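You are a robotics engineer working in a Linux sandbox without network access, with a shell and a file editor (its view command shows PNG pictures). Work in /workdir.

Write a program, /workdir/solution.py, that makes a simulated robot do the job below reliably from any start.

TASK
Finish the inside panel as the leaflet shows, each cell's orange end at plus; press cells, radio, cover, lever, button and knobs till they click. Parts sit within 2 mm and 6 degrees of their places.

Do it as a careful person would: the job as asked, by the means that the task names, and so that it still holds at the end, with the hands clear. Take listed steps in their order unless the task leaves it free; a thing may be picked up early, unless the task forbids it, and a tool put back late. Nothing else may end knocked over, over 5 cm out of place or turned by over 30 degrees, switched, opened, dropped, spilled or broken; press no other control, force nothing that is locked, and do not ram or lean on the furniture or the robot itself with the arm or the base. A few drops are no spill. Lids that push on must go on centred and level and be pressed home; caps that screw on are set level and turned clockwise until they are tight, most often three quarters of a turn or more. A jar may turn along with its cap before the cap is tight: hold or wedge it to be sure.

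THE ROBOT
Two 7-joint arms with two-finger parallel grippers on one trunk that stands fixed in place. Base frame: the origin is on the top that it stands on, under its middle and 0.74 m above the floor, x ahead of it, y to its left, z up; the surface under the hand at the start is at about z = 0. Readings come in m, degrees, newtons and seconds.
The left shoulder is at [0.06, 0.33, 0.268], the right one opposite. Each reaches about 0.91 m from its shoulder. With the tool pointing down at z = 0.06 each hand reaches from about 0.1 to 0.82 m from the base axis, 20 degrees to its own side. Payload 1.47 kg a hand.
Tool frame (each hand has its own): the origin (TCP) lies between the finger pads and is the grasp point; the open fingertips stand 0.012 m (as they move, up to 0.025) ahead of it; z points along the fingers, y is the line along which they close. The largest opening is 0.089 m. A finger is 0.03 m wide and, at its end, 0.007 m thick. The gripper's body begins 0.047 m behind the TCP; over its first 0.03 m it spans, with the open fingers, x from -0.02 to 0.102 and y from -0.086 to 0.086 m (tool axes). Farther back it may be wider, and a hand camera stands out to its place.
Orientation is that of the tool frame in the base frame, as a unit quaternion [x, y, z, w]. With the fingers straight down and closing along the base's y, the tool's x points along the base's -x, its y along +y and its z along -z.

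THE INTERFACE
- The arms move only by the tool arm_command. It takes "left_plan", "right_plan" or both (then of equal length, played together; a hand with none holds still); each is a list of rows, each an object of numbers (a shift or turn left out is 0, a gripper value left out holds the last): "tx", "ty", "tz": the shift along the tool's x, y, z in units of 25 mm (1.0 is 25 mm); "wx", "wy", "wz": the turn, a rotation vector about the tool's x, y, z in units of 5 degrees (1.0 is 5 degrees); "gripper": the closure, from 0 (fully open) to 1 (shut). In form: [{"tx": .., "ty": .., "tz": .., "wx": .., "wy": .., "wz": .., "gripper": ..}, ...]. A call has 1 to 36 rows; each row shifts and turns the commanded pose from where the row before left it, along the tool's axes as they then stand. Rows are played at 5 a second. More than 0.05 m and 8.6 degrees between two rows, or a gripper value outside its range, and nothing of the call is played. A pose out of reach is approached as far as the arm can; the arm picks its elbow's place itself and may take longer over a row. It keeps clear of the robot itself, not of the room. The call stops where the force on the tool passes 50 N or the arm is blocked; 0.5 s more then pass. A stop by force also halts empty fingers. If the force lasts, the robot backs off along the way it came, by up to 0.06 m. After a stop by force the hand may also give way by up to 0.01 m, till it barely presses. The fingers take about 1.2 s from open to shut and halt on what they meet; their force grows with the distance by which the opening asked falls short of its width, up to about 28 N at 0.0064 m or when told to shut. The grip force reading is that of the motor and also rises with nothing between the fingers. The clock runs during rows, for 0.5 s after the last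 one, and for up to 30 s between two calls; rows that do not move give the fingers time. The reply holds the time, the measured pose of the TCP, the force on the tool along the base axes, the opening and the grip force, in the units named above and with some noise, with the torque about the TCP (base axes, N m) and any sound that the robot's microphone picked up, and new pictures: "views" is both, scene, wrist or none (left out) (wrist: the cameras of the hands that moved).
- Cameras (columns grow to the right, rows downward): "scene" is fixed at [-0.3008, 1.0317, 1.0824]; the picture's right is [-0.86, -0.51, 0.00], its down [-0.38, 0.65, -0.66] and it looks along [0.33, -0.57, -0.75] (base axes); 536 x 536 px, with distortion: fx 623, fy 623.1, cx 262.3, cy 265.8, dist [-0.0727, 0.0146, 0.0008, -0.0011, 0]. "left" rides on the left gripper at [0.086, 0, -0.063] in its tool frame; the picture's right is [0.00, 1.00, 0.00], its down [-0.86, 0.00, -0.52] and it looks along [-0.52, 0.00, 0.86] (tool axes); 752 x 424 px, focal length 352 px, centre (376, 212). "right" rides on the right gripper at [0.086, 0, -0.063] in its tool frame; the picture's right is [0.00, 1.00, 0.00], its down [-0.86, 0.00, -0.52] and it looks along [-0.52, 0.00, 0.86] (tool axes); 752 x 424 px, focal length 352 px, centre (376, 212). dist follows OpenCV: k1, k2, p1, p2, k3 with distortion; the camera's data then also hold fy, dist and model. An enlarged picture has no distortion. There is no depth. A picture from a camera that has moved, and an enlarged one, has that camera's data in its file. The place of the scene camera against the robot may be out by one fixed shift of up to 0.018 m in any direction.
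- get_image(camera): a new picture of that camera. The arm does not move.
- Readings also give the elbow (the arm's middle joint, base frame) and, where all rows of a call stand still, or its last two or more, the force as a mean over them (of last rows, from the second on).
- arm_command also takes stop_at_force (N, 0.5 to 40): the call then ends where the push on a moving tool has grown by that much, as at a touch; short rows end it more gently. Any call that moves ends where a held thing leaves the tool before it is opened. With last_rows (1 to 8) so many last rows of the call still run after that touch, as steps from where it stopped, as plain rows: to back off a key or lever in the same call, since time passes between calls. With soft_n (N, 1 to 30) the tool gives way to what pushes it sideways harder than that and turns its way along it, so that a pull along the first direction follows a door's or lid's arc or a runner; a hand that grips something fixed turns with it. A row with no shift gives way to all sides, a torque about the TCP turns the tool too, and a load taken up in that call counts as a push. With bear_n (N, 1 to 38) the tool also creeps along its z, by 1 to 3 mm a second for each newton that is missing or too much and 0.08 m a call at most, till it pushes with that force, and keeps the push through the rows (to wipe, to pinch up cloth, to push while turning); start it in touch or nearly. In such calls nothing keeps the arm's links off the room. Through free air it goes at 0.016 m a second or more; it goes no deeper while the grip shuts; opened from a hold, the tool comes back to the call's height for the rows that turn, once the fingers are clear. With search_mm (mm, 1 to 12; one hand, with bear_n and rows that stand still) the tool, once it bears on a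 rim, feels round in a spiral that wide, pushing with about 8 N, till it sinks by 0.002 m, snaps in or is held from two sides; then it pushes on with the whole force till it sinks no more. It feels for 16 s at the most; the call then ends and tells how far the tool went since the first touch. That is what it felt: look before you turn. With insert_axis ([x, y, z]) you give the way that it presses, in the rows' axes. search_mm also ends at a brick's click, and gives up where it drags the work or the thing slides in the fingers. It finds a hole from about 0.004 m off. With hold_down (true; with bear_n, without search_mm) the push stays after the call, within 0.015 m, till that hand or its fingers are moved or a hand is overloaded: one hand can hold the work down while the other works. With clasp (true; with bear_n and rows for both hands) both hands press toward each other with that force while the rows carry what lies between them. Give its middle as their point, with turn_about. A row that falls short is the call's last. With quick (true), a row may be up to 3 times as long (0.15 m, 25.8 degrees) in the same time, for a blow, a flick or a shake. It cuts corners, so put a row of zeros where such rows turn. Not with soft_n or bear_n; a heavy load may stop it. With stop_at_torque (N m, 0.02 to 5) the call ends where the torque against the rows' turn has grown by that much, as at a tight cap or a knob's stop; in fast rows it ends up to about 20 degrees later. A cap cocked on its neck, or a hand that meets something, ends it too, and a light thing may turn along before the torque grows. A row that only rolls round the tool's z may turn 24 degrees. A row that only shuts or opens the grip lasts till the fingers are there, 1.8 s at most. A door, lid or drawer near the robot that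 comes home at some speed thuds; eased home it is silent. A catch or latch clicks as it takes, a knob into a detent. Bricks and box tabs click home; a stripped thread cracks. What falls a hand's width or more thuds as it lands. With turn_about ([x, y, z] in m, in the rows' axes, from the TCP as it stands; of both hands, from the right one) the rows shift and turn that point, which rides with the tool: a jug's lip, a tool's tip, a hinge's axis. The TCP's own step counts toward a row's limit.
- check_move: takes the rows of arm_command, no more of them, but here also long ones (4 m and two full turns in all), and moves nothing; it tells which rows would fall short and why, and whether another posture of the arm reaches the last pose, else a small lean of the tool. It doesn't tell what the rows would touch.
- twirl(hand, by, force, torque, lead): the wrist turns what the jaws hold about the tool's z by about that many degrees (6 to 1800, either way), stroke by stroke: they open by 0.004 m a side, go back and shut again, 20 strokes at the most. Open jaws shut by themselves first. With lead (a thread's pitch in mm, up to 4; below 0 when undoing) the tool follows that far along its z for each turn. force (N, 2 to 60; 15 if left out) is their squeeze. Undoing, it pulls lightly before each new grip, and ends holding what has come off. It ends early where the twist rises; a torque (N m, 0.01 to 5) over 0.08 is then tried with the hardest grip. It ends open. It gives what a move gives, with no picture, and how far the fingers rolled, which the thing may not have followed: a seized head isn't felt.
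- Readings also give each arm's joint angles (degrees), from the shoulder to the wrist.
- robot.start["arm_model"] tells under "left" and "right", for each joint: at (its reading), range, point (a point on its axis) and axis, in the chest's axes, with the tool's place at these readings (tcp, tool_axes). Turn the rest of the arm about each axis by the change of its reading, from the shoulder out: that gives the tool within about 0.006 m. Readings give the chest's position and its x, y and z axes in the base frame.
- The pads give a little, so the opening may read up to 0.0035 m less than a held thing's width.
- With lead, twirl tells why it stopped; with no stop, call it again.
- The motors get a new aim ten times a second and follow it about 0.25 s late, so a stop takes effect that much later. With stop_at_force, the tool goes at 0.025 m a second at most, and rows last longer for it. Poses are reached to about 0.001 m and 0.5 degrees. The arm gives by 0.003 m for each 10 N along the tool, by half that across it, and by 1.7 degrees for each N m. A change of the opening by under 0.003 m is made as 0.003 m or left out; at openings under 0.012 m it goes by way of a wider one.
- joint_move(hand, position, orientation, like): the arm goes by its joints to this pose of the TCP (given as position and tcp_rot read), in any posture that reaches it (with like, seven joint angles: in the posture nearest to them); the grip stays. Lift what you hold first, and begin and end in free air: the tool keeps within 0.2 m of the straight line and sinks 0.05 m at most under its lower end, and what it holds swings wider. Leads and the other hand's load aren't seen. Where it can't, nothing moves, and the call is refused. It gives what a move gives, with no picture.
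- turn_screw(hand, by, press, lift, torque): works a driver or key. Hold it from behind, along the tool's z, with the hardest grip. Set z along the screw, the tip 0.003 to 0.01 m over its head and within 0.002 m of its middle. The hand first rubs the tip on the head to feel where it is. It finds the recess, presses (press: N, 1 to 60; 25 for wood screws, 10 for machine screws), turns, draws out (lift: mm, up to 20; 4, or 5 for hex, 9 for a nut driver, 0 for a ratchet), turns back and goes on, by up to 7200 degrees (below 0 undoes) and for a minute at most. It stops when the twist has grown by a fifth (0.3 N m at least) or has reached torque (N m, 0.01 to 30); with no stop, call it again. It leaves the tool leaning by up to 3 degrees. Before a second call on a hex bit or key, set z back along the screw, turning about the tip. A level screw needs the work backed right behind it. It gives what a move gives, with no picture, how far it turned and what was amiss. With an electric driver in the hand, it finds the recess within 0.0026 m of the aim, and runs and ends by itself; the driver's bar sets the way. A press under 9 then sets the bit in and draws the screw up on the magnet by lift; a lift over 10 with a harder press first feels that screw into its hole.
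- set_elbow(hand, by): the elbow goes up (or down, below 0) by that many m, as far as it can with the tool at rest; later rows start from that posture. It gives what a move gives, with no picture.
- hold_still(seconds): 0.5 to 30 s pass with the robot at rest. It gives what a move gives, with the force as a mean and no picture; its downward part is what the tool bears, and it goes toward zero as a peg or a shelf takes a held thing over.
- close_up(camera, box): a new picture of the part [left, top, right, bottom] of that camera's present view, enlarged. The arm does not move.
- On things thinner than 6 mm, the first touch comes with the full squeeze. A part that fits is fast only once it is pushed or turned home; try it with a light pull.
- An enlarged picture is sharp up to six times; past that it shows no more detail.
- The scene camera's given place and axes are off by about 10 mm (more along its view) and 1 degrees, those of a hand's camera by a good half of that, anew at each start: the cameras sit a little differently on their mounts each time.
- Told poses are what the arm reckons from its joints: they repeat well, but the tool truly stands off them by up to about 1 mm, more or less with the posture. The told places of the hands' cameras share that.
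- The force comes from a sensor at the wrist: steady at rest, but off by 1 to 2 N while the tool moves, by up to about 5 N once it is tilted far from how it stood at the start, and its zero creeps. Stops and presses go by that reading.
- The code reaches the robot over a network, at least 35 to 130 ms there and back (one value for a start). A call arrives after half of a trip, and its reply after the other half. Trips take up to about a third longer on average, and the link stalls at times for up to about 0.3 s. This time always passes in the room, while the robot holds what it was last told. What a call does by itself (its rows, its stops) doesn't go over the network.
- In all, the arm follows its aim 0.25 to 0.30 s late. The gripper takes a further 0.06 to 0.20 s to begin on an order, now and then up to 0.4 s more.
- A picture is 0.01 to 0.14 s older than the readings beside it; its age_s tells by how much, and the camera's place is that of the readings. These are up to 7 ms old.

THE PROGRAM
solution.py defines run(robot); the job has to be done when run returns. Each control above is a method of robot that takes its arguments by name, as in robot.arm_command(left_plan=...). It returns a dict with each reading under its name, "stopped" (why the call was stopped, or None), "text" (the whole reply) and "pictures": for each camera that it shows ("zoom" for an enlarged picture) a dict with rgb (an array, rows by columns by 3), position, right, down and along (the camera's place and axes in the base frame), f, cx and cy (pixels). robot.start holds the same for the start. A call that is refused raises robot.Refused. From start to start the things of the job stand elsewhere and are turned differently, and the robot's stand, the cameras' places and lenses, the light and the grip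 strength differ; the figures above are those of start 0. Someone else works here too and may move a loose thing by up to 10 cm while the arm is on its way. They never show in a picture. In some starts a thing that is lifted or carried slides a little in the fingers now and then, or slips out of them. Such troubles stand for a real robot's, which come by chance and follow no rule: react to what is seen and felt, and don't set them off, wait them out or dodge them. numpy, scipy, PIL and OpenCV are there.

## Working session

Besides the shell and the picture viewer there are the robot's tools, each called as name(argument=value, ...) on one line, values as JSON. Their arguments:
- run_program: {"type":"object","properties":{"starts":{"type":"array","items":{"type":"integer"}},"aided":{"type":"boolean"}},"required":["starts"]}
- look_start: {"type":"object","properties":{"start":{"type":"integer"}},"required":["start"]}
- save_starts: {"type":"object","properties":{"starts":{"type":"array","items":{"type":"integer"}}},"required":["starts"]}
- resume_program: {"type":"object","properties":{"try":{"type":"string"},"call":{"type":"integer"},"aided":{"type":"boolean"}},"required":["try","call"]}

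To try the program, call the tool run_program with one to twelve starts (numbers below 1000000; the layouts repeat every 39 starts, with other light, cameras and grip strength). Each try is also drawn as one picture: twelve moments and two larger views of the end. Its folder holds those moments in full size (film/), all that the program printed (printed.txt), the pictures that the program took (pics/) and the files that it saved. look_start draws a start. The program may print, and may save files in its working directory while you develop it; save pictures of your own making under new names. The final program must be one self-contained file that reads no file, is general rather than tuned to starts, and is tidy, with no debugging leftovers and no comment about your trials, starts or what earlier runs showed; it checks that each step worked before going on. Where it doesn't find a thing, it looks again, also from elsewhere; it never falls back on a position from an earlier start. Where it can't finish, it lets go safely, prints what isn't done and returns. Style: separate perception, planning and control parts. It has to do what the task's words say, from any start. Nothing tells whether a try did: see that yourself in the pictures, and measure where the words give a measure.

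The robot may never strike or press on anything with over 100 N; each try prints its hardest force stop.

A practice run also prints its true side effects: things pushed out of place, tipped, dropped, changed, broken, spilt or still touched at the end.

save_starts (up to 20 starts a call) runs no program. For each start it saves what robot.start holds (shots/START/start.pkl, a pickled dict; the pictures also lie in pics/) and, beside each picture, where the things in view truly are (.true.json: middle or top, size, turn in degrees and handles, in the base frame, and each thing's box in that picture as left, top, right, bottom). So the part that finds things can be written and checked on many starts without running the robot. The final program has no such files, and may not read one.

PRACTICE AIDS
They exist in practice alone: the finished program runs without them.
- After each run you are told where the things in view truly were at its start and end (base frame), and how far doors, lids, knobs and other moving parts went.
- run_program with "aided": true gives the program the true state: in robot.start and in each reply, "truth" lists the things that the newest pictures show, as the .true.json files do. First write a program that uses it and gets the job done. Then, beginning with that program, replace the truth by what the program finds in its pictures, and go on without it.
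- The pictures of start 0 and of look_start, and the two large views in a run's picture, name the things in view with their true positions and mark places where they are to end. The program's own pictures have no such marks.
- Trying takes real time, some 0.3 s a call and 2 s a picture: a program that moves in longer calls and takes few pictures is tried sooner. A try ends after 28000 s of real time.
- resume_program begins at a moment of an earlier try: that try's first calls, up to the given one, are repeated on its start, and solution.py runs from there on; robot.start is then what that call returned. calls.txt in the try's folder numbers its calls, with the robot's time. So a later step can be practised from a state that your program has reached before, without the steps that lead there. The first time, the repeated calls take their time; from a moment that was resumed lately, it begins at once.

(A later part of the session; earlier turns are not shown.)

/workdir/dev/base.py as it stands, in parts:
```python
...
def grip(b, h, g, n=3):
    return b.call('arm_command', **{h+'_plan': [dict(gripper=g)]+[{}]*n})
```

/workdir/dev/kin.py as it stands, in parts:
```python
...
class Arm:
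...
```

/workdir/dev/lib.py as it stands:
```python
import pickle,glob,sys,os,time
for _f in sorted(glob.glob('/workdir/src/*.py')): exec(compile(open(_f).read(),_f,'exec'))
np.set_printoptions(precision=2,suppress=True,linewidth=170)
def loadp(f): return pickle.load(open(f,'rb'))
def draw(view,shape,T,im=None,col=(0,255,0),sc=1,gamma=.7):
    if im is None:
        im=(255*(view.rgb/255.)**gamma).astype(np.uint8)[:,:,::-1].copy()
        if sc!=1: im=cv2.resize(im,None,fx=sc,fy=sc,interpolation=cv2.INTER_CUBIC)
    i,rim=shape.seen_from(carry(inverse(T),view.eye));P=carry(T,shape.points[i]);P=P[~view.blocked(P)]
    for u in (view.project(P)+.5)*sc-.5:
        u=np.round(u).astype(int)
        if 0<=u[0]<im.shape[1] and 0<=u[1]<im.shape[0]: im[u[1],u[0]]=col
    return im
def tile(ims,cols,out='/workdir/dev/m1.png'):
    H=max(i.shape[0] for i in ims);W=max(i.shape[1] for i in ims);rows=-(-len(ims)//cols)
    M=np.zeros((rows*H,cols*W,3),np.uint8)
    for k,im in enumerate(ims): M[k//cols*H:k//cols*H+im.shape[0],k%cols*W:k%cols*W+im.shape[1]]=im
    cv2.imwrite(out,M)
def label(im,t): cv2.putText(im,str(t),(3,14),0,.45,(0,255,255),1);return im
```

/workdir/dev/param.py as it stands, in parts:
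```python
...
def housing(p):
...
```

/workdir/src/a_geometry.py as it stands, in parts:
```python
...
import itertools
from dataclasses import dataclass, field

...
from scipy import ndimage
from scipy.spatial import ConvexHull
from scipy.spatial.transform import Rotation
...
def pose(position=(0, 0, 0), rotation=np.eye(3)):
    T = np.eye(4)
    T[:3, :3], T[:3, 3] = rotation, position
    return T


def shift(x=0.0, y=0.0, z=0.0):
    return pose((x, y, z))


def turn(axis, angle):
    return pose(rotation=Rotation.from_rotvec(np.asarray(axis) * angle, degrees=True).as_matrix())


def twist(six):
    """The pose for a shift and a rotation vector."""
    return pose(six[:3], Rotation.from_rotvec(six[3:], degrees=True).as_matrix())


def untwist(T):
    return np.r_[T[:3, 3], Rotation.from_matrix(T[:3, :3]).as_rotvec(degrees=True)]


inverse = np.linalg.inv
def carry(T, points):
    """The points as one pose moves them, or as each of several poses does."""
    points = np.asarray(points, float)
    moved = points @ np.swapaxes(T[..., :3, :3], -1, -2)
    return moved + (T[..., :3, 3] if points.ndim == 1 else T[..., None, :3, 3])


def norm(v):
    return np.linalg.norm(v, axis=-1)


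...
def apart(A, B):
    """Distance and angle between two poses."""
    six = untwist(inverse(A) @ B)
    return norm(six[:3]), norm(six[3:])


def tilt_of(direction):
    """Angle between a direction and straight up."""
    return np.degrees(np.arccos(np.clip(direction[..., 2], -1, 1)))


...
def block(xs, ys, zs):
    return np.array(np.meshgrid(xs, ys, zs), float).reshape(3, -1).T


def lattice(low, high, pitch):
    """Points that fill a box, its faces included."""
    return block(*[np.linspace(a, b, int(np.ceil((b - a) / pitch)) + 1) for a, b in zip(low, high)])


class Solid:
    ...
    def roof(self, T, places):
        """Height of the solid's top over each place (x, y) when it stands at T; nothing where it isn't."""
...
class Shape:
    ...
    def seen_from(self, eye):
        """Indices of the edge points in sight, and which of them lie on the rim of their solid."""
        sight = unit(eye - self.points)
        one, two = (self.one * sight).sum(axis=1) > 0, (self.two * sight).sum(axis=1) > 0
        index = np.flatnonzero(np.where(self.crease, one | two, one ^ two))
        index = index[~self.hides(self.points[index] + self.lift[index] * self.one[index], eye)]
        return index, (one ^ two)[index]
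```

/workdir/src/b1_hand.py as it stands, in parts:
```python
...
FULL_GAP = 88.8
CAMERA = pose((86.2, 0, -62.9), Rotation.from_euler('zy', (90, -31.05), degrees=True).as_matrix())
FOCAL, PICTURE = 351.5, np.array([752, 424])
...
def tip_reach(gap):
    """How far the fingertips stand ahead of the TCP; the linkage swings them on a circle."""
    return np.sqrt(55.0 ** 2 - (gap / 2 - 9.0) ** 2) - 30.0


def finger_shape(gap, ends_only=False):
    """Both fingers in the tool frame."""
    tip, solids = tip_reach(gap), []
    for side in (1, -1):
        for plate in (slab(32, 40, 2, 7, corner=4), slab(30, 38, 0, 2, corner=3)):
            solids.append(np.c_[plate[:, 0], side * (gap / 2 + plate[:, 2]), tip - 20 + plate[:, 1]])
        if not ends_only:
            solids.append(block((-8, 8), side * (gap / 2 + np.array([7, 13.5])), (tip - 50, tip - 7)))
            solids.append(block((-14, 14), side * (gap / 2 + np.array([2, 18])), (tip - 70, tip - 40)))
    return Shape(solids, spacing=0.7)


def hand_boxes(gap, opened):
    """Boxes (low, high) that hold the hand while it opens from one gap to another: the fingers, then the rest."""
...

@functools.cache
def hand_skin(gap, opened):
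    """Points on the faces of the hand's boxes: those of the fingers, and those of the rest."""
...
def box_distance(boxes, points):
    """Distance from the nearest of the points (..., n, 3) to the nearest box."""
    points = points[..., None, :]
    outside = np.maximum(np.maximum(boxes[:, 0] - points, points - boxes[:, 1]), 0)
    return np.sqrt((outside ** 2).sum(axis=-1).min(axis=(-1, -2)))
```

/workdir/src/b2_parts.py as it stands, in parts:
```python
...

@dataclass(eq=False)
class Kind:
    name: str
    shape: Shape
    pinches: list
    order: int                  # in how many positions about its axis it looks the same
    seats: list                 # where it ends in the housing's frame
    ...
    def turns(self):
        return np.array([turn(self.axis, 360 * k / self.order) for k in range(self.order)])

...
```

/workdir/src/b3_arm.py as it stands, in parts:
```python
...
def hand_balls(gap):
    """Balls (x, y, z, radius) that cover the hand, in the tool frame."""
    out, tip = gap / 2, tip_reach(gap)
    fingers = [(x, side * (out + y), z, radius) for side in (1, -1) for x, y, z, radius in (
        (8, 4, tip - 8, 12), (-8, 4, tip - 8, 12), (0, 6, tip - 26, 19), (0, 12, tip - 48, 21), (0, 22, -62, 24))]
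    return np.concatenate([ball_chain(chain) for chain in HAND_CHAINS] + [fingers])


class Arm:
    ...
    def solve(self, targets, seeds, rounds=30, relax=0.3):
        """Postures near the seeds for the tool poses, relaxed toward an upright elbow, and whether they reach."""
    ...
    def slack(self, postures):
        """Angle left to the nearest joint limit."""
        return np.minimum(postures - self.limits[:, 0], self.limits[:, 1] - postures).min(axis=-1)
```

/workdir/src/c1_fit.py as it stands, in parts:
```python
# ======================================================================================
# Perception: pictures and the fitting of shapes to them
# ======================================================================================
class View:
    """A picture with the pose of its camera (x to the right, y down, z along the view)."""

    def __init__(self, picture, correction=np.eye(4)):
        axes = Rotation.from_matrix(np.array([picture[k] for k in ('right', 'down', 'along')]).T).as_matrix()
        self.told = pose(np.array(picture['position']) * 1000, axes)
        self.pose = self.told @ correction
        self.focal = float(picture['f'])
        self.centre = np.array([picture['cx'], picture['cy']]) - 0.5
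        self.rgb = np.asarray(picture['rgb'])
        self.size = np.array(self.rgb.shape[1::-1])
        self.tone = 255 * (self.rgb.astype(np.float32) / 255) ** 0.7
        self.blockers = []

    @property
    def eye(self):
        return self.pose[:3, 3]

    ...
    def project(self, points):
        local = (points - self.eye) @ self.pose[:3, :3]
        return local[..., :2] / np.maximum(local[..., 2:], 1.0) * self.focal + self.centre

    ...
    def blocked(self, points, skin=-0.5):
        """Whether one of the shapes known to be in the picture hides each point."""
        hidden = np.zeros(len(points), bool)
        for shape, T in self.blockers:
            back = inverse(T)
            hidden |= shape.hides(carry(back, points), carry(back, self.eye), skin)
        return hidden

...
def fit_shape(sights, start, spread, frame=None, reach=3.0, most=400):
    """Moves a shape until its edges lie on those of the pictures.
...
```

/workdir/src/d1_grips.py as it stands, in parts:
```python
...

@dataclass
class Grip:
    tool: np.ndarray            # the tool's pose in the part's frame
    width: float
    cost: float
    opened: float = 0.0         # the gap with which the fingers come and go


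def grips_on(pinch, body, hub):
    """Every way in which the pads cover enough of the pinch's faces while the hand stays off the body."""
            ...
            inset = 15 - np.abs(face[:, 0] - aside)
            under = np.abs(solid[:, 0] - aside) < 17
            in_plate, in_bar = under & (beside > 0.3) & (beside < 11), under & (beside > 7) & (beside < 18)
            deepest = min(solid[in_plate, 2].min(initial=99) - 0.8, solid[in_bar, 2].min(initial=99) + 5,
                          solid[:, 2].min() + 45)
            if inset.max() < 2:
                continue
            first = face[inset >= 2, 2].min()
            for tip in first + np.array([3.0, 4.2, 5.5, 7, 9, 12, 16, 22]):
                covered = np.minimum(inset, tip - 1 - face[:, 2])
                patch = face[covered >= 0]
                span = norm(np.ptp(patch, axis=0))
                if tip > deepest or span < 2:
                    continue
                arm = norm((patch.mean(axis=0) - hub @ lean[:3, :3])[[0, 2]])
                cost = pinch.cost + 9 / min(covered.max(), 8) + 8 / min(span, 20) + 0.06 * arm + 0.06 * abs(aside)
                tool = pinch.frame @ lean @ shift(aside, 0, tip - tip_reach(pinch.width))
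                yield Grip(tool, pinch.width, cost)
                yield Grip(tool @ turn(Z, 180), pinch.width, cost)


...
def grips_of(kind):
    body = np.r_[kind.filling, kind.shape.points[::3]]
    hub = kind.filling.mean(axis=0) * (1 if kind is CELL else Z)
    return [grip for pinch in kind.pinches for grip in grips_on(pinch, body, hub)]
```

```bash
cd /workdir; python3 - <<'EOF'
s=open('/workdir/src/d1_grips.py').read()
s=s.replace('''            for tip in first + np.array([3.0, 4.2, 5.5, 7, 9, 12, 16, 22]):
                covered = np.minimum(inset, tip - 1 - face[:, 2])
                patch = face[covered >= 0]
                span = norm(np.ptp(patch, axis=0))
                if tip > deepest or span < 2:
                    continue
''','''            for tip in np.unique(np.minimum(first + np.array([3.0, 4.2, 5.5, 7, 9, 12, 16, 22]), deepest)):
                covered = np.minimum(inset, tip - 1 - face[:, 2])
                patch = face[covered >= 0]
                if covered.max() < 1.9 or (span := norm(np.ptp(patch, axis=0))) < 2:
                    continue
''')
s=s.replace('''@dataclass
class Grip:
    tool: np.ndarray            # the tool's pose in the part's frame
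    width: float
    cost: float
    opened: float = 0.0         # the gap with which the fingers come and go
''','''@dataclass(eq=False)
class Grip:
    tool: np.ndarray            # the tool's pose in the part's frame
    width: float
    cost: float = 0.0
''')
s=s.replace('''    return [grip for pinch in kind.pinches for grip in grips_on(pinch, body, hub)]''',
'''    return sorted((grip for pinch in kind.pinches for grip in grips_on(pinch, body, hub)), key=lambda grip: grip.cost)


def wider(width, by):
    return min(width + by, FULL_GAP)


def side_by_side(giving, taking):
    """Whether a second hand can come and take the part with its grip, and the first one leave."""
    between = inverse(giving.tool) @ taking.tool
    givers = hand_boxes(giving.width, wider(giving.width, 8))
    fingers, rest = hand_skin(taking.width, wider(taking.width, 8))
    for step, backs in ((23, [(0, 0)]), (2, [(0, 0), (0, 15), (0, 40), (15, 0), (40, 0)])):
        for giver_back, taker_back in backs:
            T = shift(z=giver_back) @ between @ shift(z=-taker_back)
            near, far = carry(T, fingers[::step]), carry(T, rest[::step])
            if (box_distance(givers[0], near) < 3 or box_distance(givers[1], near) < 8
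                    or box_distance(givers[0], far) < 8 or box_distance(givers[1], far) < 20):
                return False
    return True''')
open('/workdir/src/d1_grips.py','w').write(s)
EOF
cat > src/d2_room.py <<'EOF'
# ======================================================================================
# Planning: free room for the hands and ways for the arms
# ======================================================================================

OTHER = {'left': 'right', 'right': 'left'}
SIDE = {'left': 1, 'right': -1}
JOINT_WEIGHTS = np.array([1, 1, 0.8, 0.8, 0.5, 0.5, 0.3])


class Relief:
    """The heights of the things on the table, one for each square millimetre."""
    CORNER, SIZE = np.array([-300, -1000]), np.array([1200, 2000])

    def __init__(self, things, finger_room):
        heights = np.zeros(self.SIZE, np.float32)
        for thing in things:
            for solid in thing.shape.solids:
                cells = self.cell(carry(thing.pose, solid.corners))
                (x0, y0), (x1, y1) = cells.min(axis=0), cells.max(axis=0) + 1
                places = np.stack(np.mgrid[x0:x1, y0:y1], axis=-1) + self.CORNER
                heights[x0:x1, y0:y1] = np.maximum(heights[x0:x1, y0:y1], solid.roof(thing.pose, places))
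        self.heights = heights
        self.for_fingers = cv2.dilate(heights, np.ones((2 * int(finger_room) + 1,) * 2)) + max(finger_room, 0.4)
        self.for_body = cv2.dilate(heights, np.ones((13, 13))) + 6

    def cell(self, points):
        return np.clip((points[..., :2] - self.CORNER + 0.5).astype(int), 0, self.SIZE - 1)

    def over(self, heights, points):
        """How far each point lies above the given heights."""
        cells = self.cell(points)
        return points[..., 2] - heights[cells[..., 0], cells[..., 1]]

    def admits(self, tool, gap, opened, back=60):
        """Whether the hand has room at this pose and on its straight way there."""
        fingers, rest = hand_skin(gap, opened)
        tools = np.array([tool @ shift(z=-way) for way in np.linspace(0, back, 1 if tool[2, 2] < -0.99 else 5)])
        return all(self.over(heights, carry(tools, points)).min() > 0 for heights, points in (
            (self.for_fingers, fingers[::17]), (self.for_body, rest), (self.for_fingers, fingers)))

    def may_admit(self, tools, gaps):
        """A quick first test of many tool poses by their fingertips alone."""
        tips = block((-13.5, 0, 13.5), (-1, 1), (1,)) * np.c_[np.ones(len(gaps)), gaps / 2 + 3, tip_reach(gaps)][:, None]
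        return self.over(self.for_fingers, carry(tools, tips)).min(axis=-1) > 0


def hull_planes(thing):
    """The planes of a few simple convex hulls round a thing."""
    hulls = [thing.shape] if thing.kind else thing.shape.solids
    for hull in hulls:
        planes = getattr(hull, 'planes', ())
        if not 0 < len(planes) <= 10:
            planes = np.c_[np.r_[np.eye(3), -np.eye(3)], np.r_[-hull.corners.max(axis=0), hull.corners.min(axis=0)]]
        yield planes @ inverse(thing.pose)


def load_balls(kind, in_tool):
    """Balls round a part in the fingers."""
    centres = carry(in_tool, lattice(kind.shape.low + 3, kind.shape.high - 3, 25))
    return np.c_[centres, np.full(len(centres), 7)]


class Space:
    """The room of one arm among the things on the table, with the other arm at a given posture."""

    def __init__(self, arm, on_tool, things, others):
        self.arm, self.on_tool, self.others = arm, on_tool, others
        hulls = [planes for thing in things if thing.shape is not ARM_FOOT for planes in hull_planes(thing)]
        self.planes = np.concatenate(hulls).astype(np.float32)
        self.firsts = np.cumsum([0] + [len(planes) for planes in hulls[:-1]])

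    def clearance(self, postures, hand_too=True):
        """The least free distance round the arm in each posture; the hand may be left to the relief."""
        centres, radii, links = self.arm.balls(postures, self.on_tool)
        centres = centres.astype(np.float32)
        moving = (links >= 2) & (hand_too | (links < 7))
        heights = centres[:, moving] @ self.planes[:, :3].T + self.planes[:, 3]
        world = np.minimum(np.maximum.reduceat(heights, self.firsts, axis=2).min(axis=2), centres[:, moving, 2])
        least = (world - radii[moving]).min(axis=1)
        for inner, outer in ((links <= 2, links >= 5), ((links >= 3) & (links <= 4), links == 7)):
            least = np.minimum(least, ball_gap(centres[:, inner], radii[inner], centres[:, outer], radii[outer]))
        return np.minimum(least, ball_gap(centres, radii, self.others[None, :, :3], self.others[:, 3]))

    def postures(self, tools):
        """For each tool pose a few postures, shape (n, k, 7), and whether they reach it."""
        arm, tools = self.arm, np.asarray(tools)
        wrists = tools[:, :3, 3] - 200 * tools[:, :3, 2] - arm.foot
        bearing = np.degrees(np.arctan2(wrists[:, 1], wrists[:, 0])) * arm.sense
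        styles = np.array([(0, 10, 0, 120, 0, 70, 0), (0, 10, 0, 120, 100, 80, 0), (0, 10, 0, 120, -100, 80, 0),
                           (0, 10, 0, 140, 0, -30, 0), (50, 20, -50, 140, 0, 60, 0), (-50, 20, 50, 140, 0, 60, 0)])
        seeds = (styles + bearing[:, None, None] * np.eye(7)[0]).reshape(-1, 7)
        targets = np.repeat(tools, len(styles), axis=0)
        turned = arm.tool(seeds)[:, :3, :3].transpose(0, 2, 1) @ targets[:, :3, :3]
        roll = np.arctan2(turned[:, 1, 0] - turned[:, 0, 1], turned[:, 0, 0] + turned[:, 1, 1])
        seeds[:, 6] = np.degrees(roll) * arm.sense
        postures, reached = arm.solve(targets, seeds)
        return postures.reshape(len(tools), -1, 7), reached.reshape(len(tools), -1)

    def strain(self, postures):
        """How far a posture is from an easy one."""
        return (np.abs(postures[..., 2]) / 60 + np.abs(postures[..., 4]) / 120
                + np.maximum(0, 22 - self.arm.slack(postures)) / 8 + np.maximum(0, 45 - postures[..., 3]) / 15)

    def stands(self, ways, hand_too=False):
        """For each list of tool poses the postures along it and their cost; the cost is infinite where none do."""
        ways = np.asarray(ways)
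        postures, usable = self.postures(ways[:, 0])
        which = np.nonzero(usable)[0]
        paths, costs = np.zeros((*ways.shape[:2], 7)), np.full(len(ways), np.inf)
        if not len(which):
            return paths, costs
        steps, least = [postures[usable]], np.full(len(which), np.inf)
        for k in range(ways.shape[1]):
            if k:
                step, reached = self.arm.solve(ways[which, k], steps[-1], rounds=10, relax=0)
                least[~reached | (np.abs(step - steps[0]).max(axis=1) > 45)] = 0
                steps.append(step)
            least = np.minimum(least, self.clearance(steps[-1], hand_too))
        steps = np.stack(steps, axis=1)
        cost = self.strain(steps).max(axis=1) + np.maximum(0, 30 - least) / 10
        for k in np.flatnonzero(least > 6):
            if cost[k] < costs[which[k]]:
                paths[which[k]], costs[which[k]] = steps[k], cost[k]
        return paths, costs

    def route(self, start, goal, margin=25.0):
        """Postures to pass, by straight lines in the joints, from start to goal; None if no way is found."""
        ends = np.array([start, goal])
        at_ends = self.clearance(ends)

        def free(postures):
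            away = np.abs(postures[:, None] - ends) @ JOINT_WEIGHTS
            return self.clearance(postures) > np.minimum(margin, (at_ends - 2 + away / 2).min(axis=1))

        def open_line(a, b):
            line = np.linspace(a, b, int(np.abs(b - a) @ JOINT_WEIGHTS / 2) + 3)
            places = self.arm.tool(line)[:, :3, 3]
            chord = np.linspace(places[0], places[-1], len(line))
            plain = norm(places - chord).max() < 150 and places[:, 2].min() > places[[0, -1], 2].min() - 35
            return plain and free(line[::6]).all() and free(line).all()

        if open_line(start, goal):
            return [goal]
        random = np.random.default_rng(0)
        shares = np.clip(random.uniform(-0.3, 1.3, (400, 1)), 0, 1)
        scatter = random.uniform(0, 1, (400, 1)) ** 2 * random.normal((0, -25, 0, -15, 0, 15, 0), 30, (400, 7))
        raised, _ = self.arm.solve(np.array([shift(z=z) @ tool for z in (50, 120, 220) for tool in self.arm.tool(ends)]),
                                   np.tile(ends, (3, 1)), relax=0)
        nodes = np.r_[raised, (raised[::2] + raised[1::2]) / 2, start + shares * (goal - start) + scatter]
        nodes = np.r_[ends, nodes[free(nodes) & (self.arm.slack(nodes) > 4)]]
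        lengths, checked = norm((nodes[:, None] - nodes) * JOINT_WEIGHTS) ** 1.1 + 25, set()
        for _ in range(400):
            before = dijkstra(lengths, indices=0, return_predecessors=True)[1]
            path = [1]
            while path[0] > 0:
                path.insert(0, before[path[0]])
            if path[0] < 0:
                break
            for a, b in zip(path, path[1:]):
                if (a, b) not in checked and not open_line(nodes[a], nodes[b]):
                    lengths[a, b] = lengths[b, a] = 0
                    break
                checked.add((a, b))
            else:
                return list(nodes[path[1:]])
        return self.route(start, goal, margin / 2) if margin > 15 else None


def ball_gap(centres, radii, others, other_radii):
    """The least distance between two sets of balls, for each of n pairs of sets."""
    squares = ((centres ** 2).sum(axis=2)[..., None] + (others ** 2).sum(axis=2)[:, None]
               - 2 * centres @ others.transpose(0, 2, 1))
    return (np.sqrt(np.maximum(squares, 0)) - radii[:, None] - other_radii).min(axis=(1, 2))
EOF
sed -i 's/^from scipy.spatial import ConvexHull/from scipy.sparse.csgraph import dijkstra\nfrom scipy.spatial import ConvexHull/' src/a_geometry.py
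cat > src/b4_world.py <<'EOF'
# ======================================================================================
# Models: what is known of the table
# ======================================================================================

@dataclass(eq=False)
class Thing:
    shape: Shape
    pose: np.ndarray
    kind: Kind = None
    home: bool = False

    @property
    def middle(self):
        return carry(self.pose, self.shape.middle)


@dataclass(eq=False)
class Load:
    """A part in the fingers, with its pose in the tool's frame."""
    kind: Kind
    in_tool: np.ndarray
    width: float


class World:
    def __init__(self, start):
        chest = pose(np.array(start['chest position']) * 1000, np.array(start['chest axes']).T)
        self.arms = {hand: Arm(start['arm_model'][hand], chest) for hand in ('left', 'right')}
        self.things = [Thing(MAST, np.eye(4))] + [Thing(ARM_FOOT, shift(*arm.foot)) for arm in self.arms.values()]
        self.housing = None
        self.postures, self.gaps, self.loads = {}, {}, {hand: None for hand in self.arms}

    def besides(self, *things):
        return [thing for thing in self.things if thing not in things]

    def loose(self, kind):
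        return [thing for thing in self.things if thing.kind is kind and not thing.home]
EOF
cat > src/d3_moves.py <<'EOF'
# ======================================================================================
# Planning: which hand takes a part, how, and whether it passes it to the other
# ======================================================================================

APPROACH, LIFT, HOVER = 60.0, 55.0, 35.0
EXCHANGE_COST = 7.0


@dataclass(eq=False)
class Stand:
    """One hand at the part: where the part is, and the arm's posture before it goes straight there."""
    hand: str
    grip: Grip
    part: np.ndarray
    opened: float
    before: np.ndarray = None
    rest: np.ndarray = None     # the posture of the other arm meanwhile
    cost: float = 0.0

    @property
    def tool(self):
        return self.part @ self.grip.tool


class Planner:
    def __init__(self, world):
        self.world = world
        self.refused = []       # (hand, tool pose) that turned out not to work

    def rests(self, hand):
        """Postures in which an idle arm is out of the way, the usual one first."""
        swing = SIDE[hand] * self.world.arms[hand].sense
        return [np.array([swing * out, -20, 0, 120, 0, 80, 0]) for out in (85, 30, 125)]

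    def on_tool(self, hand, gap=None):
        load = self.world.loads[hand]
        balls = hand_balls(self.world.gaps[hand] if gap is None else gap)
        return np.r_[balls, load_balls(load.kind, load.in_tool)] if load else balls

    def space(self, hand, rest=None, gap=None):
        other = OTHER[hand]
        rest = self.world.postures[other] if rest is None else rest
        centres, radii, _ = self.world.arms[other].balls(rest[None], self.on_tool(other))
        return Space(self.world.arms[hand], self.on_tool(hand, gap), self.world.things, np.c_[centres[0], radii])

    def allowed(self, hand, tool):
        return not any(hand == whose and all(np.less(apart(tool, bad), (12, 10))) for whose, bad in self.refused)

    def reachable(self, hand, stands, way):
        """Those of the stands that the arm can take up along way(stand), its last pose coming first."""
        done, waiting = [], [stand for stand in stands if self.allowed(hand, stand.tool)
                             and norm(stand.tool[:2, 3] - self.world.arms[hand].foot[:2]) < 900]
        for extra, rest in enumerate(self.rests(OTHER[hand])):
            if not waiting:
                break
            space = self.space(hand, rest, max(stand.opened for stand in waiting))
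            paths, costs = space.stands([way(stand) for stand in waiting])
            done += [replace(stand, hand=hand, before=path[-1], rest=rest, cost=stand.cost + cost + extra / 2)
                     for stand, path, cost in zip(waiting, paths, costs) if cost < np.inf]
            foot = self.world.arms[OTHER[hand]].foot
            waiting = [stand for stand, cost in zip(waiting, costs)
                       if cost == np.inf and norm(stand.tool[:2, 3] - foot[:2]) < 330]
        return sorted(done, key=lambda stand: stand.cost)

    def take_options(self, thing, grips):
        """The grips whose fingertips have room at the part as it lies, as stands, the most promising first."""
        relief = Relief(self.world.besides(thing), finger_room=1.2)
        tools = thing.pose @ np.array([grip.tool for grip in grips])
        tilts = tilt_of(-tools[:, :3, 2])
        usable = (tilts < 65) & relief.may_admit(tools, np.array([grip.width for grip in grips]))
        stands = [Stand('', grips[k], thing.pose, 0.0, cost=grips[k].cost + tilts[k] / 20 + (tilts[k] / 45) ** 4)
                  for k in np.flatnonzero(usable)]
        return relief, sorted(stands, key=lambda stand: stand.cost)

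    def takes(self, relief, options, hands, wanted=lambda stand: True, batch=16):
        """Yields lists of stands in which the hands can take the part, one stand for each way of turning the tool."""
        seen, found = set(), []
        for stand in options:
            key = (stand.grip.tool[:3, :3] * 5).round().astype(int).tobytes()
            if key in seen:
                continue
            width = stand.grip.width
            by = next((by for by in (14, 9, 5) if relief.admits(stand.tool, width, wider(width, by), APPROACH)), 0)
            if by and wanted(stand):
                seen.add(key)
                found.append(replace(stand, opened=wider(width, by), cost=stand.cost + 6 / by))
            if len(found) == batch:
                yield [taken for hand in hands for taken in self.reachable(hand, found, self.way_to_take)]
                found = []
        yield [taken for hand in hands for taken in self.reachable(hand, found, self.way_to_take)]

    @staticmethod
    def way_to_take(stand):
        return [stand.tool, shift(z=LIFT) @ stand.tool, stand.tool @ shift(z=-APPROACH)]

    def put_options(self, kind, seat, grips):
        """For each grip the stands in which the hand has room while it brings the part to its seat."""
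        relief = Relief([thing for thing in self.world.things if not (thing.home and thing.kind is kind)], 0)
        steepest = 5 if kind is CELL else 33
        held, widths = np.array([grip.tool for grip in grips]), np.array([grip.width for grip in grips])
        options = {}
        for part in seat @ kind.turns[::3 if kind is BUTTON else 1]:
            tools = shift(z=kind.loose) @ part @ held
            tilts = tilt_of(-tools[:, :3, 2])
            for k in np.flatnonzero((tilts < steepest) & relief.may_admit(tools, widths)):
                stand = Stand('', grips[k], part, wider(widths[k], 4), cost=grips[k].cost + tilts[k] / 7)
                options.setdefault(grips[k], []).append(stand)
        return relief, options

    def puts(self, kind, relief, stands, hand):
        stands = [stand for stand in stands
                  if relief.admits(shift(z=kind.loose) @ stand.tool, stand.grip.width, stand.opened, 30)]
        return self.reachable(hand, stands, lambda stand: [stand.tool, shift(z=kind.lead + HOVER) @ stand.tool])

    def best_puts(self, kind, relief, options, hand, count=10):
        """The best stands at the seat for one hand, with grips that differ."""
        stands = sorted(itertools.chain(*options.values()), key=lambda stand: stand.cost)
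        found = {}
        for k in range(0, min(len(stands), 480), 60):
            for stand in self.puts(kind, relief, stands[k:k + 60], hand):
                found.setdefault(stand.grip, stand)
            if len(found) >= count:
                break
        return list(found.values())[:3 * count]

    def plan_take(self, thing, seat):
        """The stand in which to take a part so that it can reach its seat, or None."""
        kind, grips = thing.kind, grips_of(thing.kind)
        relief, options = self.take_options(thing, grips)
        at_seat, put_options = self.put_options(kind, seat, grips)

        def fits(stand):
            return any(at_seat.admits(shift(z=kind.loose) @ put.tool, put.grip.width, put.opened, 30)
                       for put in put_options[stand.grip])

        best = None
        direct = sorted((stand for stand in options if stand.grip in put_options),
                        key=lambda stand: stand.cost + min(put.cost for put in put_options[stand.grip]))
        for takes in itertools.islice(self.takes(relief, direct, OTHER, fits), 8):
            for hand in OTHER:
                mine = {take.grip: take for take in takes if take.hand == hand}
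                for put in self.puts(kind, at_seat, [put for grip in mine for put in put_options[grip]], hand):
                    cost = mine[put.grip].cost + put.cost
                    if not best or cost < best.cost:
                        best = replace(mine[put.grip], cost=cost)
            if best:
                break
        if best and best.cost < 2 * grips[0].cost + EXCHANGE_COST + 4:
            return best
        for hand in OTHER:
            for put in self.best_puts(kind, at_seat, put_options, OTHER[hand])[:12]:
                worth = [stand for stand in options if not best or stand.cost + put.cost + EXCHANGE_COST < best.cost]
                for takes in itertools.islice(self.takes(relief, worth[:1500], [hand],
                                                         lambda stand: side_by_side(stand.grip, put.grip)), 4):
                    cost = takes[0].cost + put.cost + EXCHANGE_COST if takes else np.inf
                    if cost < (best.cost if best else np.inf):
                        best = replace(takes[0], cost=cost)
                    if takes:
                        break
        return best
EOF
sed -i 's/^from dataclasses import dataclass, field/from dataclasses import dataclass, field, replace/' src/a_geometry.py
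cat > dev/truth.py <<'EOF'
TRUTH_KINDS={'radio module':RADIO,'cell carrier':CARRIER,'alkaline cell':CELL,'cell cover':COVER,'return spring cassette':CASSETTE,'lever spindle':SPINDLE,'paddle lever':LEVER,'lever button':BUTTON,'privacy turn knob':RED_KNOB,'thumb turn knob':BLACK_KNOB}
def truth_things(items):
    """rough Things from truth records (dev only)"""
    out=[]
    for t in items:
        if 'centre' not in t: continue
        c=np.array(t['centre'])*1000;R=turn(Z,t['yaw']+90);n=t['name'];tilt=t.get('tilt',0)
        if n=='inside panel housing':
            T=shift(c[0],c[1],HOUSING_TOP)@R;out+=[Thing(HOUSING,T),Thing(FIXTURE,T)]
        elif n=='inside panel leaflet': out.append(Thing(EASEL,shift(c[0],c[1],0)@R))
        elif n=='lever parts board': out.append(Thing(PARTS_BOARD,shift(c[0],c[1],0)@R))
        elif n=='cell board': out.append(Thing(CELL_BOARD,shift(c[0],c[1],0)@R))
        elif n in TRUTH_KINDS:
            k=TRUTH_KINDS[n]
            if k is RADIO: R=R@turn(X,-tilt)
            elif k is not CELL: R=R@turn(X,tilt)
            T=shift(*c)@R@shift(*-k.shape.middle)
            low=carry(T,k.shape.corners)[:,2].min()
            foot=t['foot_top_z'][0]*1000
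            if tilt and k is not CELL: T=shift(z=(5 if 3<foot<8 and k is not LEVER else 0)-low)@T
            out.append(Thing(k.shape,T,k))
    return out
def saved_truth(n):
    import json
    T={}
    for f in sorted(glob.glob(f'/workdir/shots/{n}/pics/*.true.json')):
        for t in json.load(open(f))['things']: T[t['name'],tuple(np.round(t.get('centre',[0])[:2],2))]=t
    return list(T.values())
EOF
cat > dev/t_plan.py <<'EOF'
exec(open('/workdir/dev/lib.py').read());exec(open('/workdir/dev/truth.py').read())
for n in map(int,sys.argv[1:]):
    st=loadp(f'shots/{n}/start.pkl');W=World(st);W.things+=truth_things(saved_truth(n))
    W.housing=next(t for t in W.things if t.shape is HOUSING)
    for h in OTHER: W.postures[h]=np.array(st[h+'_joint angles']);W.gaps[h]=88
    P=Planner(W);line=f'{n} H{W.housing.pose[:2,3].round().tolist()}'
    for k in STEPS:
        for seat in k.seats:
            S=W.housing.pose@seat
            if not W.loose(k): W.things.append(Thing(k.shape,S,k,True));line+=f' | {k.name[:4]} unseen';continue
            th=W.loose(k)[0];t=time.time();b=P.plan_take(th,S)
            line+=f' | {k.name[:4]} '+(f'{b.hand[0].upper()} c{b.cost:.0f} t{tilt_of(-b.tool[:3,2]):.0f} w{b.grip.width:.0f}' if b else f'NONE {th.middle.round()}')+f' {time.time()-t:.0f}s'
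            th.pose=S;th.home=True
    print(line,flush=True)
EOF
OMP_NUM_THREADS=1 timeout 550 python3 dev/t_plan.py 0 4
```

```text
0 H[220.0, 200.0] | radi L c16 t0 w28 5s | carr R c7 t0 w58 1s | cell NONE [97. -2. 12.] 2s | cell NONE [103. -50.  12.] 1s | cell NONE [109. -97.  12.] 1s | cell NONE [ 114. -145.   12.] 1s | cove R c5 t0 w12 1s | cass R c9 t0 w22 2s | spin L c10 t15 w8 1s | leve L c10 t35 w35 1s | butt NONE [ 25. 247.   7.] 29s | priv R c6 t0 w8 2s | thum L c9 t15 w8 1s
4 H[220.0, -200.0] | radi R c15 t0 w28 4s | carr R c18 t30 w58 2s | cell NONE [ 119. -464.   12.] 1s | cell NONE [ 104. -509.   12.] 1s | cell NONE [  89. -555.   12.] 1s | cell NONE [  75. -601.   12.] 1s | cove R c11 t15 w12 0s | cass L c10 t0 w22 1s | spin R c10 t15 w8 1s | leve unseen | butt L c9 t0 w20 2s | priv L c4 t0 w8 1s | thum L c6 t0 w8 1s
```

```bash
cd /workdir; python3 - <<'EOF'
s=open('/workdir/src/d2_room.py').read()
s=s.replace('''        styles = np.array([(0, 10, 0, 120, 0, 70, 0), (0, 10, 0, 120, 100, 80, 0), (0, 10, 0, 120, -100, 80, 0),
                           (0, 10, 0, 140, 0, -30, 0), (50, 20, -50, 140, 0, 60, 0), (-50, 20, 50, 140, 0, 60, 0)])
''','''        styles = np.array([(0, 10, 0, 120, 0, 70, 0), (0, 10, 0, 120, 100, 80, 0), (0, 10, 0, 120, -100, 80, 0),
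                           (50, 20, -50, 140, 0, 60, 0), (-50, 20, 50, 140, 0, 60, 0),
                           (20, -20, -20, 150, 150, -60, 0), (-20, -20, 20, 150, -150, -60, 0)])
''')
open('/workdir/src/d2_room.py','w').write(s)
s=open('/workdir/src/d3_moves.py').read()
s=s.replace('''        relief = Relief([thing for thing in self.world.things if not (thing.home and thing.kind is kind)], 0)
''','''        in_pocket = [thing for thing in self.world.things if thing.shape in (HOUSING, CELL.shape)]
        relief = Relief(self.world.besides(*in_pocket) if kind is CELL else self.world.things, finger_room=0)
''')
s+='''
    def plan_put(self, hand, seat):
        """The stand in which this hand brings its load to the seat, or None."""
        load = self.world.loads[hand]
        grip = Grip(inverse(load.in_tool), load.width)
        relief, options = self.put_options(load.kind, seat, [grip])
        return next(iter(self.puts(load.kind, relief, options.get(grip, []), hand)), None)

    def plan_exchange(self, hand, seat):
        """Two stands, the giver's and the taker's, that bring the load nearer to its seat; or None."""
        load, other = self.world.loads[hand], OTHER[hand]
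        giving, grips = Grip(inverse(load.in_tool), load.width), grips_of(load.kind)
        relief, options = self.put_options(load.kind, seat, grips)
        beside = {grip: options[grip] for grip in list(options)[:600] if side_by_side(giving, grip)}
        final = (put.grip for put in self.best_puts(load.kind, relief, beside, other))

        def interim():
            returns = self.best_puts(load.kind, relief, options, hand)[:8]
            return (grip for grip in grips[:6000] if side_by_side(giving, grip)
                    and any(side_by_side(grip, put.grip) for put in returns))

        for takings in (lambda: final, interim):
            for taking in itertools.islice(takings(), 6):
                if stands := self.meeting(hand, giving, taking):
                    return stands
        return None

    def meeting(self, hand, giving, taking):
        """Where in the air two hands can hold a part together."""
        other, random = OTHER[hand], np.random.default_rng(len(self.refused))
        parts = np.tile(np.eye(4), (6000, 1, 1))
        parts[:, :3, :3] = Rotation.random(len(parts), random_state=random).as_matrix()
        parts[:, :3, 3] = random.uniform((200, -200, 130), (360, 200, 300), (len(parts), 3))
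        ease = sum((parts @ grip.tool)[:, :3, 2] @ (0.3, -0.8 * SIDE[whose], -1)
                   for whose, grip in ((hand, giving), (other, taking)))
        parts = parts[np.argsort(-ease)[:150]]
        paths, costs = {}, parts[:, 2, 3] / 100
        for whose, grip in ((hand, giving), (other, taking)):
            space = self.space(whose, self.rests(OTHER[whose])[0], wider(grip.width, 10))
            ways = [[part @ grip.tool, part @ grip.tool @ shift(z=-APPROACH)] for part in parts]
            paths[whose], cost = space.stands(ways, hand_too=True)
            costs = costs + np.where([self.allowed(whose, way[0]) for way in ways], cost, np.inf)
        for k in np.argsort(costs)[:np.isfinite(costs).sum()]:
            balls = [self.world.arms[whose].balls(paths[whose][k][:1], hand_balls(FULL_GAP)) for whose in (hand, other)]
            if all(ball_gap(centres[:, links < 7], radii[links < 7], *rest[:2]) > 30
                   for (centres, radii, links), rest in (balls, balls[::-1])):
                return (Stand(hand, giving, parts[k], wider(giving.width, 8), paths[hand][k][0], self.rests(other)[0]),
                        Stand(other, taking, parts[k], wider(taking.width, 8), paths[other][k][1]))
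        return None
'''
open('/workdir/src/d3_moves.py','w').write(s)
s=open('/workdir/src/c1_fit.py').read()
s=s.replace('''    """A picture with the pose of its camera (x to the right, y down, z along the view)."""

    def __init__(self, picture, correction=np.eye(4)):
        axes = Rotation.from_matrix(np.array([picture[k] for k in ('right', 'down', 'along')]).T).as_matrix()
        self.told = pose(np.array(picture['position']) * 1000, axes)
        self.pose = self.told @ correction
''','''    """A hand camera's picture with the pose of the tool and of the camera (x to the right, y down, z along)."""

    def __init__(self, picture, tcp, mount):
        axes = Rotation.from_matrix(np.array([picture[k] for k in ('right', 'down', 'along')]).T).as_matrix()
        self.tool = pose(tcp, axes @ CAMERA[:3, :3].T)
        self.pose = self.tool @ mount
''')
open('/workdir/src/c1_fit.py','w').write(s)
s=open('/workdir/src/b1_hand.py').read()
s=s.replace("def finger_shape(gap","@functools.cache\ndef finger_shape(gap")
open('/workdir/src/b1_hand.py','w').write(s)
EOF
cat > src/e1_rig.py <<'EOF'
# ======================================================================================
# Control: the robot's commands
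# ======================================================================================

class Setback(Exception):
    """A step did not go as planned; it may be tried again."""


class Rig:
    """The robot in millimetres and poses. It keeps the world's record of the arms up to date."""

    def __init__(self, robot, world):
        self.robot, self.world = robot, world
        self.mounts = {hand: CAMERA for hand in OTHER}
        self.readings = {}
        self.note(robot.start)

    def note(self, reply):
        self.readings.update(reply)
        for hand in OTHER:
            self.world.postures[hand] = np.array(self.readings[f'{hand}_joint angles'], float)
            self.world.gaps[hand] = float(np.clip(self.readings[f'{hand}_finger_gap'] * 1000, 0, FULL_GAP))

    def call(self, control, **arguments):
        try:
            reply = getattr(self.robot, control)(**arguments)
        except self.robot.Refused as refusal:
            raise Setback(f'the robot refused {control}: {refusal}') from None
        self.note(reply)
        return reply

    def tool(self, hand):
        rotation = Rotation.from_quat(self.readings[f'{hand}_tcp_rot']).as_matrix()
        return pose(np.array(self.readings[f'{hand}_position']) * 1000, rotation)

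    def force(self, hand):
        return np.array(self.readings[f'{hand}_contact_force'], float)

    @staticmethod
    def rows(start, target, step):
        """Rows that lead straight from one pose to another, each of at most step mm."""
        way = untwist(inverse(start) @ target)
        count = int(max(norm(way[:3]) / step, norm(way[3:]) / min(step, 8))) + 1
        poses = [start @ twist(way * k / count) for k in range(count + 1)]
        return [dict(zip(('tx', 'ty', 'tz', 'wx', 'wy', 'wz'), (untwist(inverse(a) @ b) / np.repeat((25, 5), 3)).tolist()))
                for a, b in zip(poses, poses[1:])]

    def play(self, hand, rows, **options):
        for k in range(0, len(rows), 36):
            reply = self.call('arm_command', **{f'{hand}_plan': rows[k:k + 36]}, **options)
            if reply['stopped']:
                break
        return reply

    def slide(self, hand, target, step=20.0, pause=0, **options):
        return self.play(hand, self.rows(self.tool(hand), target, step) + [{}] * pause, **options)

    def set_gap(self, hand, gap, pause=0):
        return self.play(hand, [{'gripper': float(np.clip(1 - gap / FULL_GAP, 0, 1))}] + [{}] * pause)

    def swing(self, hand, posture):
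        tool = self.world.arms[hand].tool(posture)
        return self.call('joint_move', hand=hand, position=(tool[:3, 3] / 1000).tolist(), like=posture.tolist(),
                         orientation=Rotation.from_matrix(tool[:3, :3]).as_quat().tolist())

    def look(self, hand, points=None, margin=4.0):
        """A picture from the hand's camera, enlarged to show the given points with a margin round them."""
        if points is None:
            picture = self.call('get_image', camera=hand)['pictures'][hand]
        else:
            local = carry(inverse(self.tool(hand) @ self.mounts[hand]), points)
            depth = np.maximum(local[:, 2:], 20)
            pixels = np.concatenate([(local[:, :2] + side * margin) / depth for side in (1, -1)]) * FOCAL + PICTURE / 2
            low, high = np.clip([pixels.min(axis=0), pixels.max(axis=0)], 0, PICTURE)
            half = PICTURE / 2 * np.clip(((high - low) / PICTURE).max(), 1 / 6, 1)
            middle = np.clip((low + high) / 2, half, PICTURE - half)
            box = np.r_[middle - half, middle + half].round().astype(int).tolist()
            picture = self.call('close_up', camera=hand, box=box)['pictures']['zoom']
        return View(picture, self.tool(hand)[:3, 3], self.mounts[hand])
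EOF
cat > dev/build.sh <<'EOF'
#!/bin/bash
# usage: build.sh [extra dev files]  -> solution.py
cd /workdir
python3 - "$@" <<'PY'
import glob,sys
parts=[open(f).read().rstrip('\n') for f in sorted(glob.glob('src/*.py'))+sys.argv[1:]]
open('solution.py','w').write('\n\n\n'.join(parts)+'\n')
PY
python3 -m py_compile solution.py && wc -l solution.py
EOF
chmod +x dev/build.sh
cat > dev/x0.py <<'EOF'
import pickle,time
np.set_printoptions(precision=2,suppress=True,linewidth=200)
MOUNT0={'left':CAMERA@twist(np.array([-.16,.8,8.3,.12,-.05,-.41])),'right':CAMERA@twist(np.array([-1.9,1.15,-6.1,-.32,.08,.19]))}
def draw(view,shape,T,im=None,col=(0,255,0),gamma=.6):
    if im is None: im=(255*(view.rgb/255.)**gamma).astype(np.uint8)[:,:,::-1].copy()
    i,rim=shape.seen_from(carry(inverse(T),view.eye));P=carry(T,shape.points[i]);P=P[~view.blocked(P)]
    for u in view.project(P):
        u=np.round(u).astype(int)
        if 0<=u[0]<im.shape[1] and 0<=u[1]<im.shape[0]: im[u[1],u[0]]=col
    return im
class X_:
    def __init__(s,robot,truth):
        s.W=World(robot.start if 'arm_model' in robot.start else pickle.load(open('/workdir/shots/0/start.pkl','rb')));s.R=Rig(robot,s.W);s.P=Planner(s.W);s.n=0
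        s.W.things+=truth_things(truth);s.W.housing=next(t for t in s.W.things if t.shape is HOUSING);s.R.mounts=dict(MOUNT0)
    def say(s,tag,h,o):
        r=s.R.readings
        print(f"[{r['clock']}] {tag} {h} p",s.R.tool(h)[:3,3],'gap',round(s.W.gaps[h],1),'F',s.R.force(h),'q',s.W.postures[h].round().astype(int).tolist(),'STOP' if o['stopped'] else '',o['stopped'] or '',{k:v for k,v in o.items() if not k.startswith(('left_','right_','chest')) and k not in('pictures','text','stopped','clock','truth')},flush=True)
    def goto(s,h,q):
        way=s.P.space(h).route(s.W.postures[h],q)
        if way is None: raise Setback('no route')
        for w in way:
            o=s.R.swing(h,w);s.say(f'swing like {w.round().astype(int).tolist()}',h,o)
    def stand(s,st):
        o=OTHER[st.hand]
        if st.rest is not None and np.abs(s.W.postures[o]-st.rest).max()>25: s.goto(o,st.rest)
        s.goto(st.hand,st.before)
    def slide(s,h,T,tag='slide',**k):
        o=s.R.slide(h,T,**k);s.say(tag+f' err {untwist(inverse(T)@s.R.tool(h))}',h,o);return o
    def gap(s,h,g,**k):
        o=s.R.set_gap(h,g,**k);s.say(f'gap {g:.1f}',h,o);return o
    def look(s,h,pts,name,margin=4,skip=()):
        v=s.R.look(h,pts,margin);s.n+=1;v.name=f'v{s.n:02d}_{name}'
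        v.blockers=[(finger_shape(round(s.W.gaps[k])),v.tool if k==h else s.R.tool(k)) for k in OTHER]
        v.blockers+=[(t.shape,t.pose) for t in s.W.things if t.kind and t not in skip]
        pickle.dump(dict(rgb=v.rgb,tool=v.tool,pose=v.pose,focal=v.focal,centre=v.centre,hand=h,readings={k:x for k,x in s.R.readings.items() if k!='pictures'}),open(v.name+'.pkl','wb'))
        return v
    def fit(s,v,shape,T,spread,reach=4,frame=None,im=None):
        F=fit_shape([(v,shape)],T,spread,frame if frame is not None else shift(*carry(T,shape.middle)),reach)
        print('   fit',v.name,'moved',untwist(inverse(T)@F.pose),'support',round(F.support,2),round(F.outline,2),flush=True)
        v.im=draw(v,shape,F.pose,getattr(v,'im',None));cv2.imwrite(v.name+'.png',v.im);return F
    def take(s,th,seat):
        st=s.P.plan_take(th,seat);h=st.hand;print('TAKE',th.kind.name,h,'cost',round(st.cost,1),'w',st.grip.width,untwist(st.grip.tool))
        s.stand(st);s.gap(h,st.opened)
        v=s.look(h,carry(th.pose,th.shape.corners),'pre_'+th.kind.name[:4],8,[th])
        th.pose=s.fit(v,th.shape,th.pose,[3,3,.3 if th.kind is not LEVER else 2,.5,.5,3],6).pose
        T=th.pose@st.grip.tool
        s.slide(h,T@shift(z=-12));s.slide(h,T,stop_at_force=8,step=4);s.gap(h,0)
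        s.W.things.remove(th);s.W.loads[h]=Load(th.kind,inverse(s.R.tool(h))@th.pose,st.grip.width)
        s.slide(h,shift(z=LIFT)@s.R.tool(h),'lift',pause=1);s.inhand(h);return h
    def inhand(s,h,by=None):
        L=s.W.loads[h];T=s.R.tool(h)@L.in_tool
        v=s.look(by or h,carry(T,L.kind.shape.corners),'in_'+L.kind.name[:4],6)
        tool=s.R.tool(h) if by else v.tool
        F=s.fit(v,L.kind.shape,tool@L.in_tool,[1.5,1.5,1.5,1,3,2] if by else [1,.5,1,.5,3,2],3,frame=tool@shift(z=20))
        if not by: L.in_tool=inverse(v.tool)@F.pose
        return F.pose
    def exchange(s,h,seat):
        g,t=s.P.plan_exchange(h,seat);o=t.hand;L=s.W.loads[h];print('EXCHANGE',untwist(g.part),'taker',t.grip.width,untwist(t.grip.tool))
        s.stand(g);s.gap(o,t.opened);s.stand(t);s.R.play(o,[{}])
        part=s.inhand(h,o);T=part@t.grip.tool
        s.slide(o,T@shift(z=-25));s.slide(o,T,stop_at_force=8,step=4);s.gap(o,0);print('giver F',s.R.force(h))
        s.W.loads[o]=Load(L.kind,inverse(s.R.tool(o))@part,t.grip.width);s.W.loads[h]=None
        s.gap(h,g.opened);s.slide(h,s.R.tool(h)@shift(z=-APPROACH));s.inhand(o);return o
    def hover(s,h,seat):
        st=s.P.plan_put(h,seat);L=s.W.loads[h];k=L.kind;s.stand(st)
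        rel=inverse(s.W.housing.pose)@st.part;H=s.W.housing.pose
        for up in(k.lead+14,):
            s.slide(h,shift(z=up)@H@rel@inverse(L.in_tool),pause=2)
            v=s.look(h,np.r_[carry(s.R.tool(h)@L.in_tool,k.shape.corners),carry(H@rel,k.shape.corners),carry(H,block((-35,35),(rel[1,3],),(0,)))],'hover_'+k.name[:4],6)
            F=s.fit(v,k.shape,v.tool@L.in_tool,[1,.5,1,.5,3,2],2,frame=v.tool@shift(z=20));L.in_tool=inverse(v.tool)@F.pose
            v.blockers.append((k.shape,F.pose))
            H=s.fit(v,HOUSING,H,[2,2,.7,.1,.1,.4],3,frame=H@shift(y=rel[1,3])).pose
        s.part=H@rel;T=shift(z=k.lead+3)@s.part@inverse(L.in_tool);s.slide(h,T,pause=1,step=10);s.slide(h,T,pause=1)
        s.H=H
    def height(s,h): return (inverse(s.H)@s.R.tool(h)@s.W.loads[h].in_tool)[:3,3]
    def push(s,h,forces,depth=45):
        for f in forces:
            o=s.slide(h,shift(z=-depth if f==forces[0] else -15)@s.R.tool(h),f'push {f}',step=2,stop_at_force=f)
            print('     part at',s.height(h) if s.W.loads[h] else None,'tip z',s.R.tool(h)[2,3]-tip_reach(s.W.gaps[h])-s.H[2,3],repr(o['text'][:400]) if f==forces[-1] else '')
    def leave(s,h,by=6):
        L=s.W.loads[h];T=s.R.tool(h)@L.in_tool;s.gap(h,L.width+by);s.W.loads[h]=None
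        th=Thing(L.kind.shape,T,L.kind,True);s.W.things.append(th)
        s.slide(h,shift(z=55)@s.R.tool(h),pause=1)
        v=s.look(h,carry(T,th.shape.corners),'after_'+L.kind.name[:4],12,[th]);cv2.imwrite(v.name+'.png',draw(v,th.shape,T));return th
    def save(s): pickle.dump(dict(things=[(t.kind.name,t.pose,t.home) for t in s.W.things if t.kind]),open('state.pkl','wb'))
EOF
cat > dev/x1.py <<'EOF'
def run(robot):
    import json
    x=X_(robot,json.load(open('/workdir/shots/0/pics/000_scene.true.json'))['things']);W=x.W
    def do(k,forces,seat=0):
        S=W.housing.pose@k.seats[seat];h=x.take(W.loose(k)[0],S)
        while not x.P.plan_put(h,S): h=x.exchange(h,S)
        x.hover(h,S);x.push(h,forces);return h
    h=do(RADIO,[4,10,20,30,40]);x.leave(h)
    h=do(CARRIER,[4,10,20]);x.leave(h)
EOF
dev/build.sh dev/truth.py dev/x0.py dev/x1.py; OMP_NUM_THREADS=1 timeout 550 python3 dev/t_plan.py 0 4
```

```text
1354 solution.py
0 H[220.0, 200.0] | radi L c16 t0 w28 6s | carr R c7 t0 w58 1s | cell NONE [97. -2. 12.] 25s | cell NONE [103. -50.  12.] 26s | cell L c6 t0 w14 1s | cell L c5 t0 w14 1s | cove R c5 t0 w12 1s | cass R c9 t0 w22 2s | spin L c10 t15 w8 1s | leve L c8 t5 w35 1s | butt NONE [ 25. 247.   7.] 34s | priv R c6 t0 w8 2s | thum L c9 t15 w8 2s
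4 H[220.0, -200.0] | radi R c15 t0 w28 5s | carr R c13 t15 w58 1s | cell NONE [ 119. -464.   12.] 4s | cell NONE [ 104. -509.   12.] 5s | cell NONE [  89. -555.   12.] 6s | cell NONE [  75. -601.   12.] 6s | cove R c9 t0 w12 1s | cass L c10 t0 w22 1s | spin R c10 t15 w8 2s | leve unseen | butt L c9 t0 w20 3s | priv L c4 t0 w8 2s | thum L c6 t0 w8 2s
```

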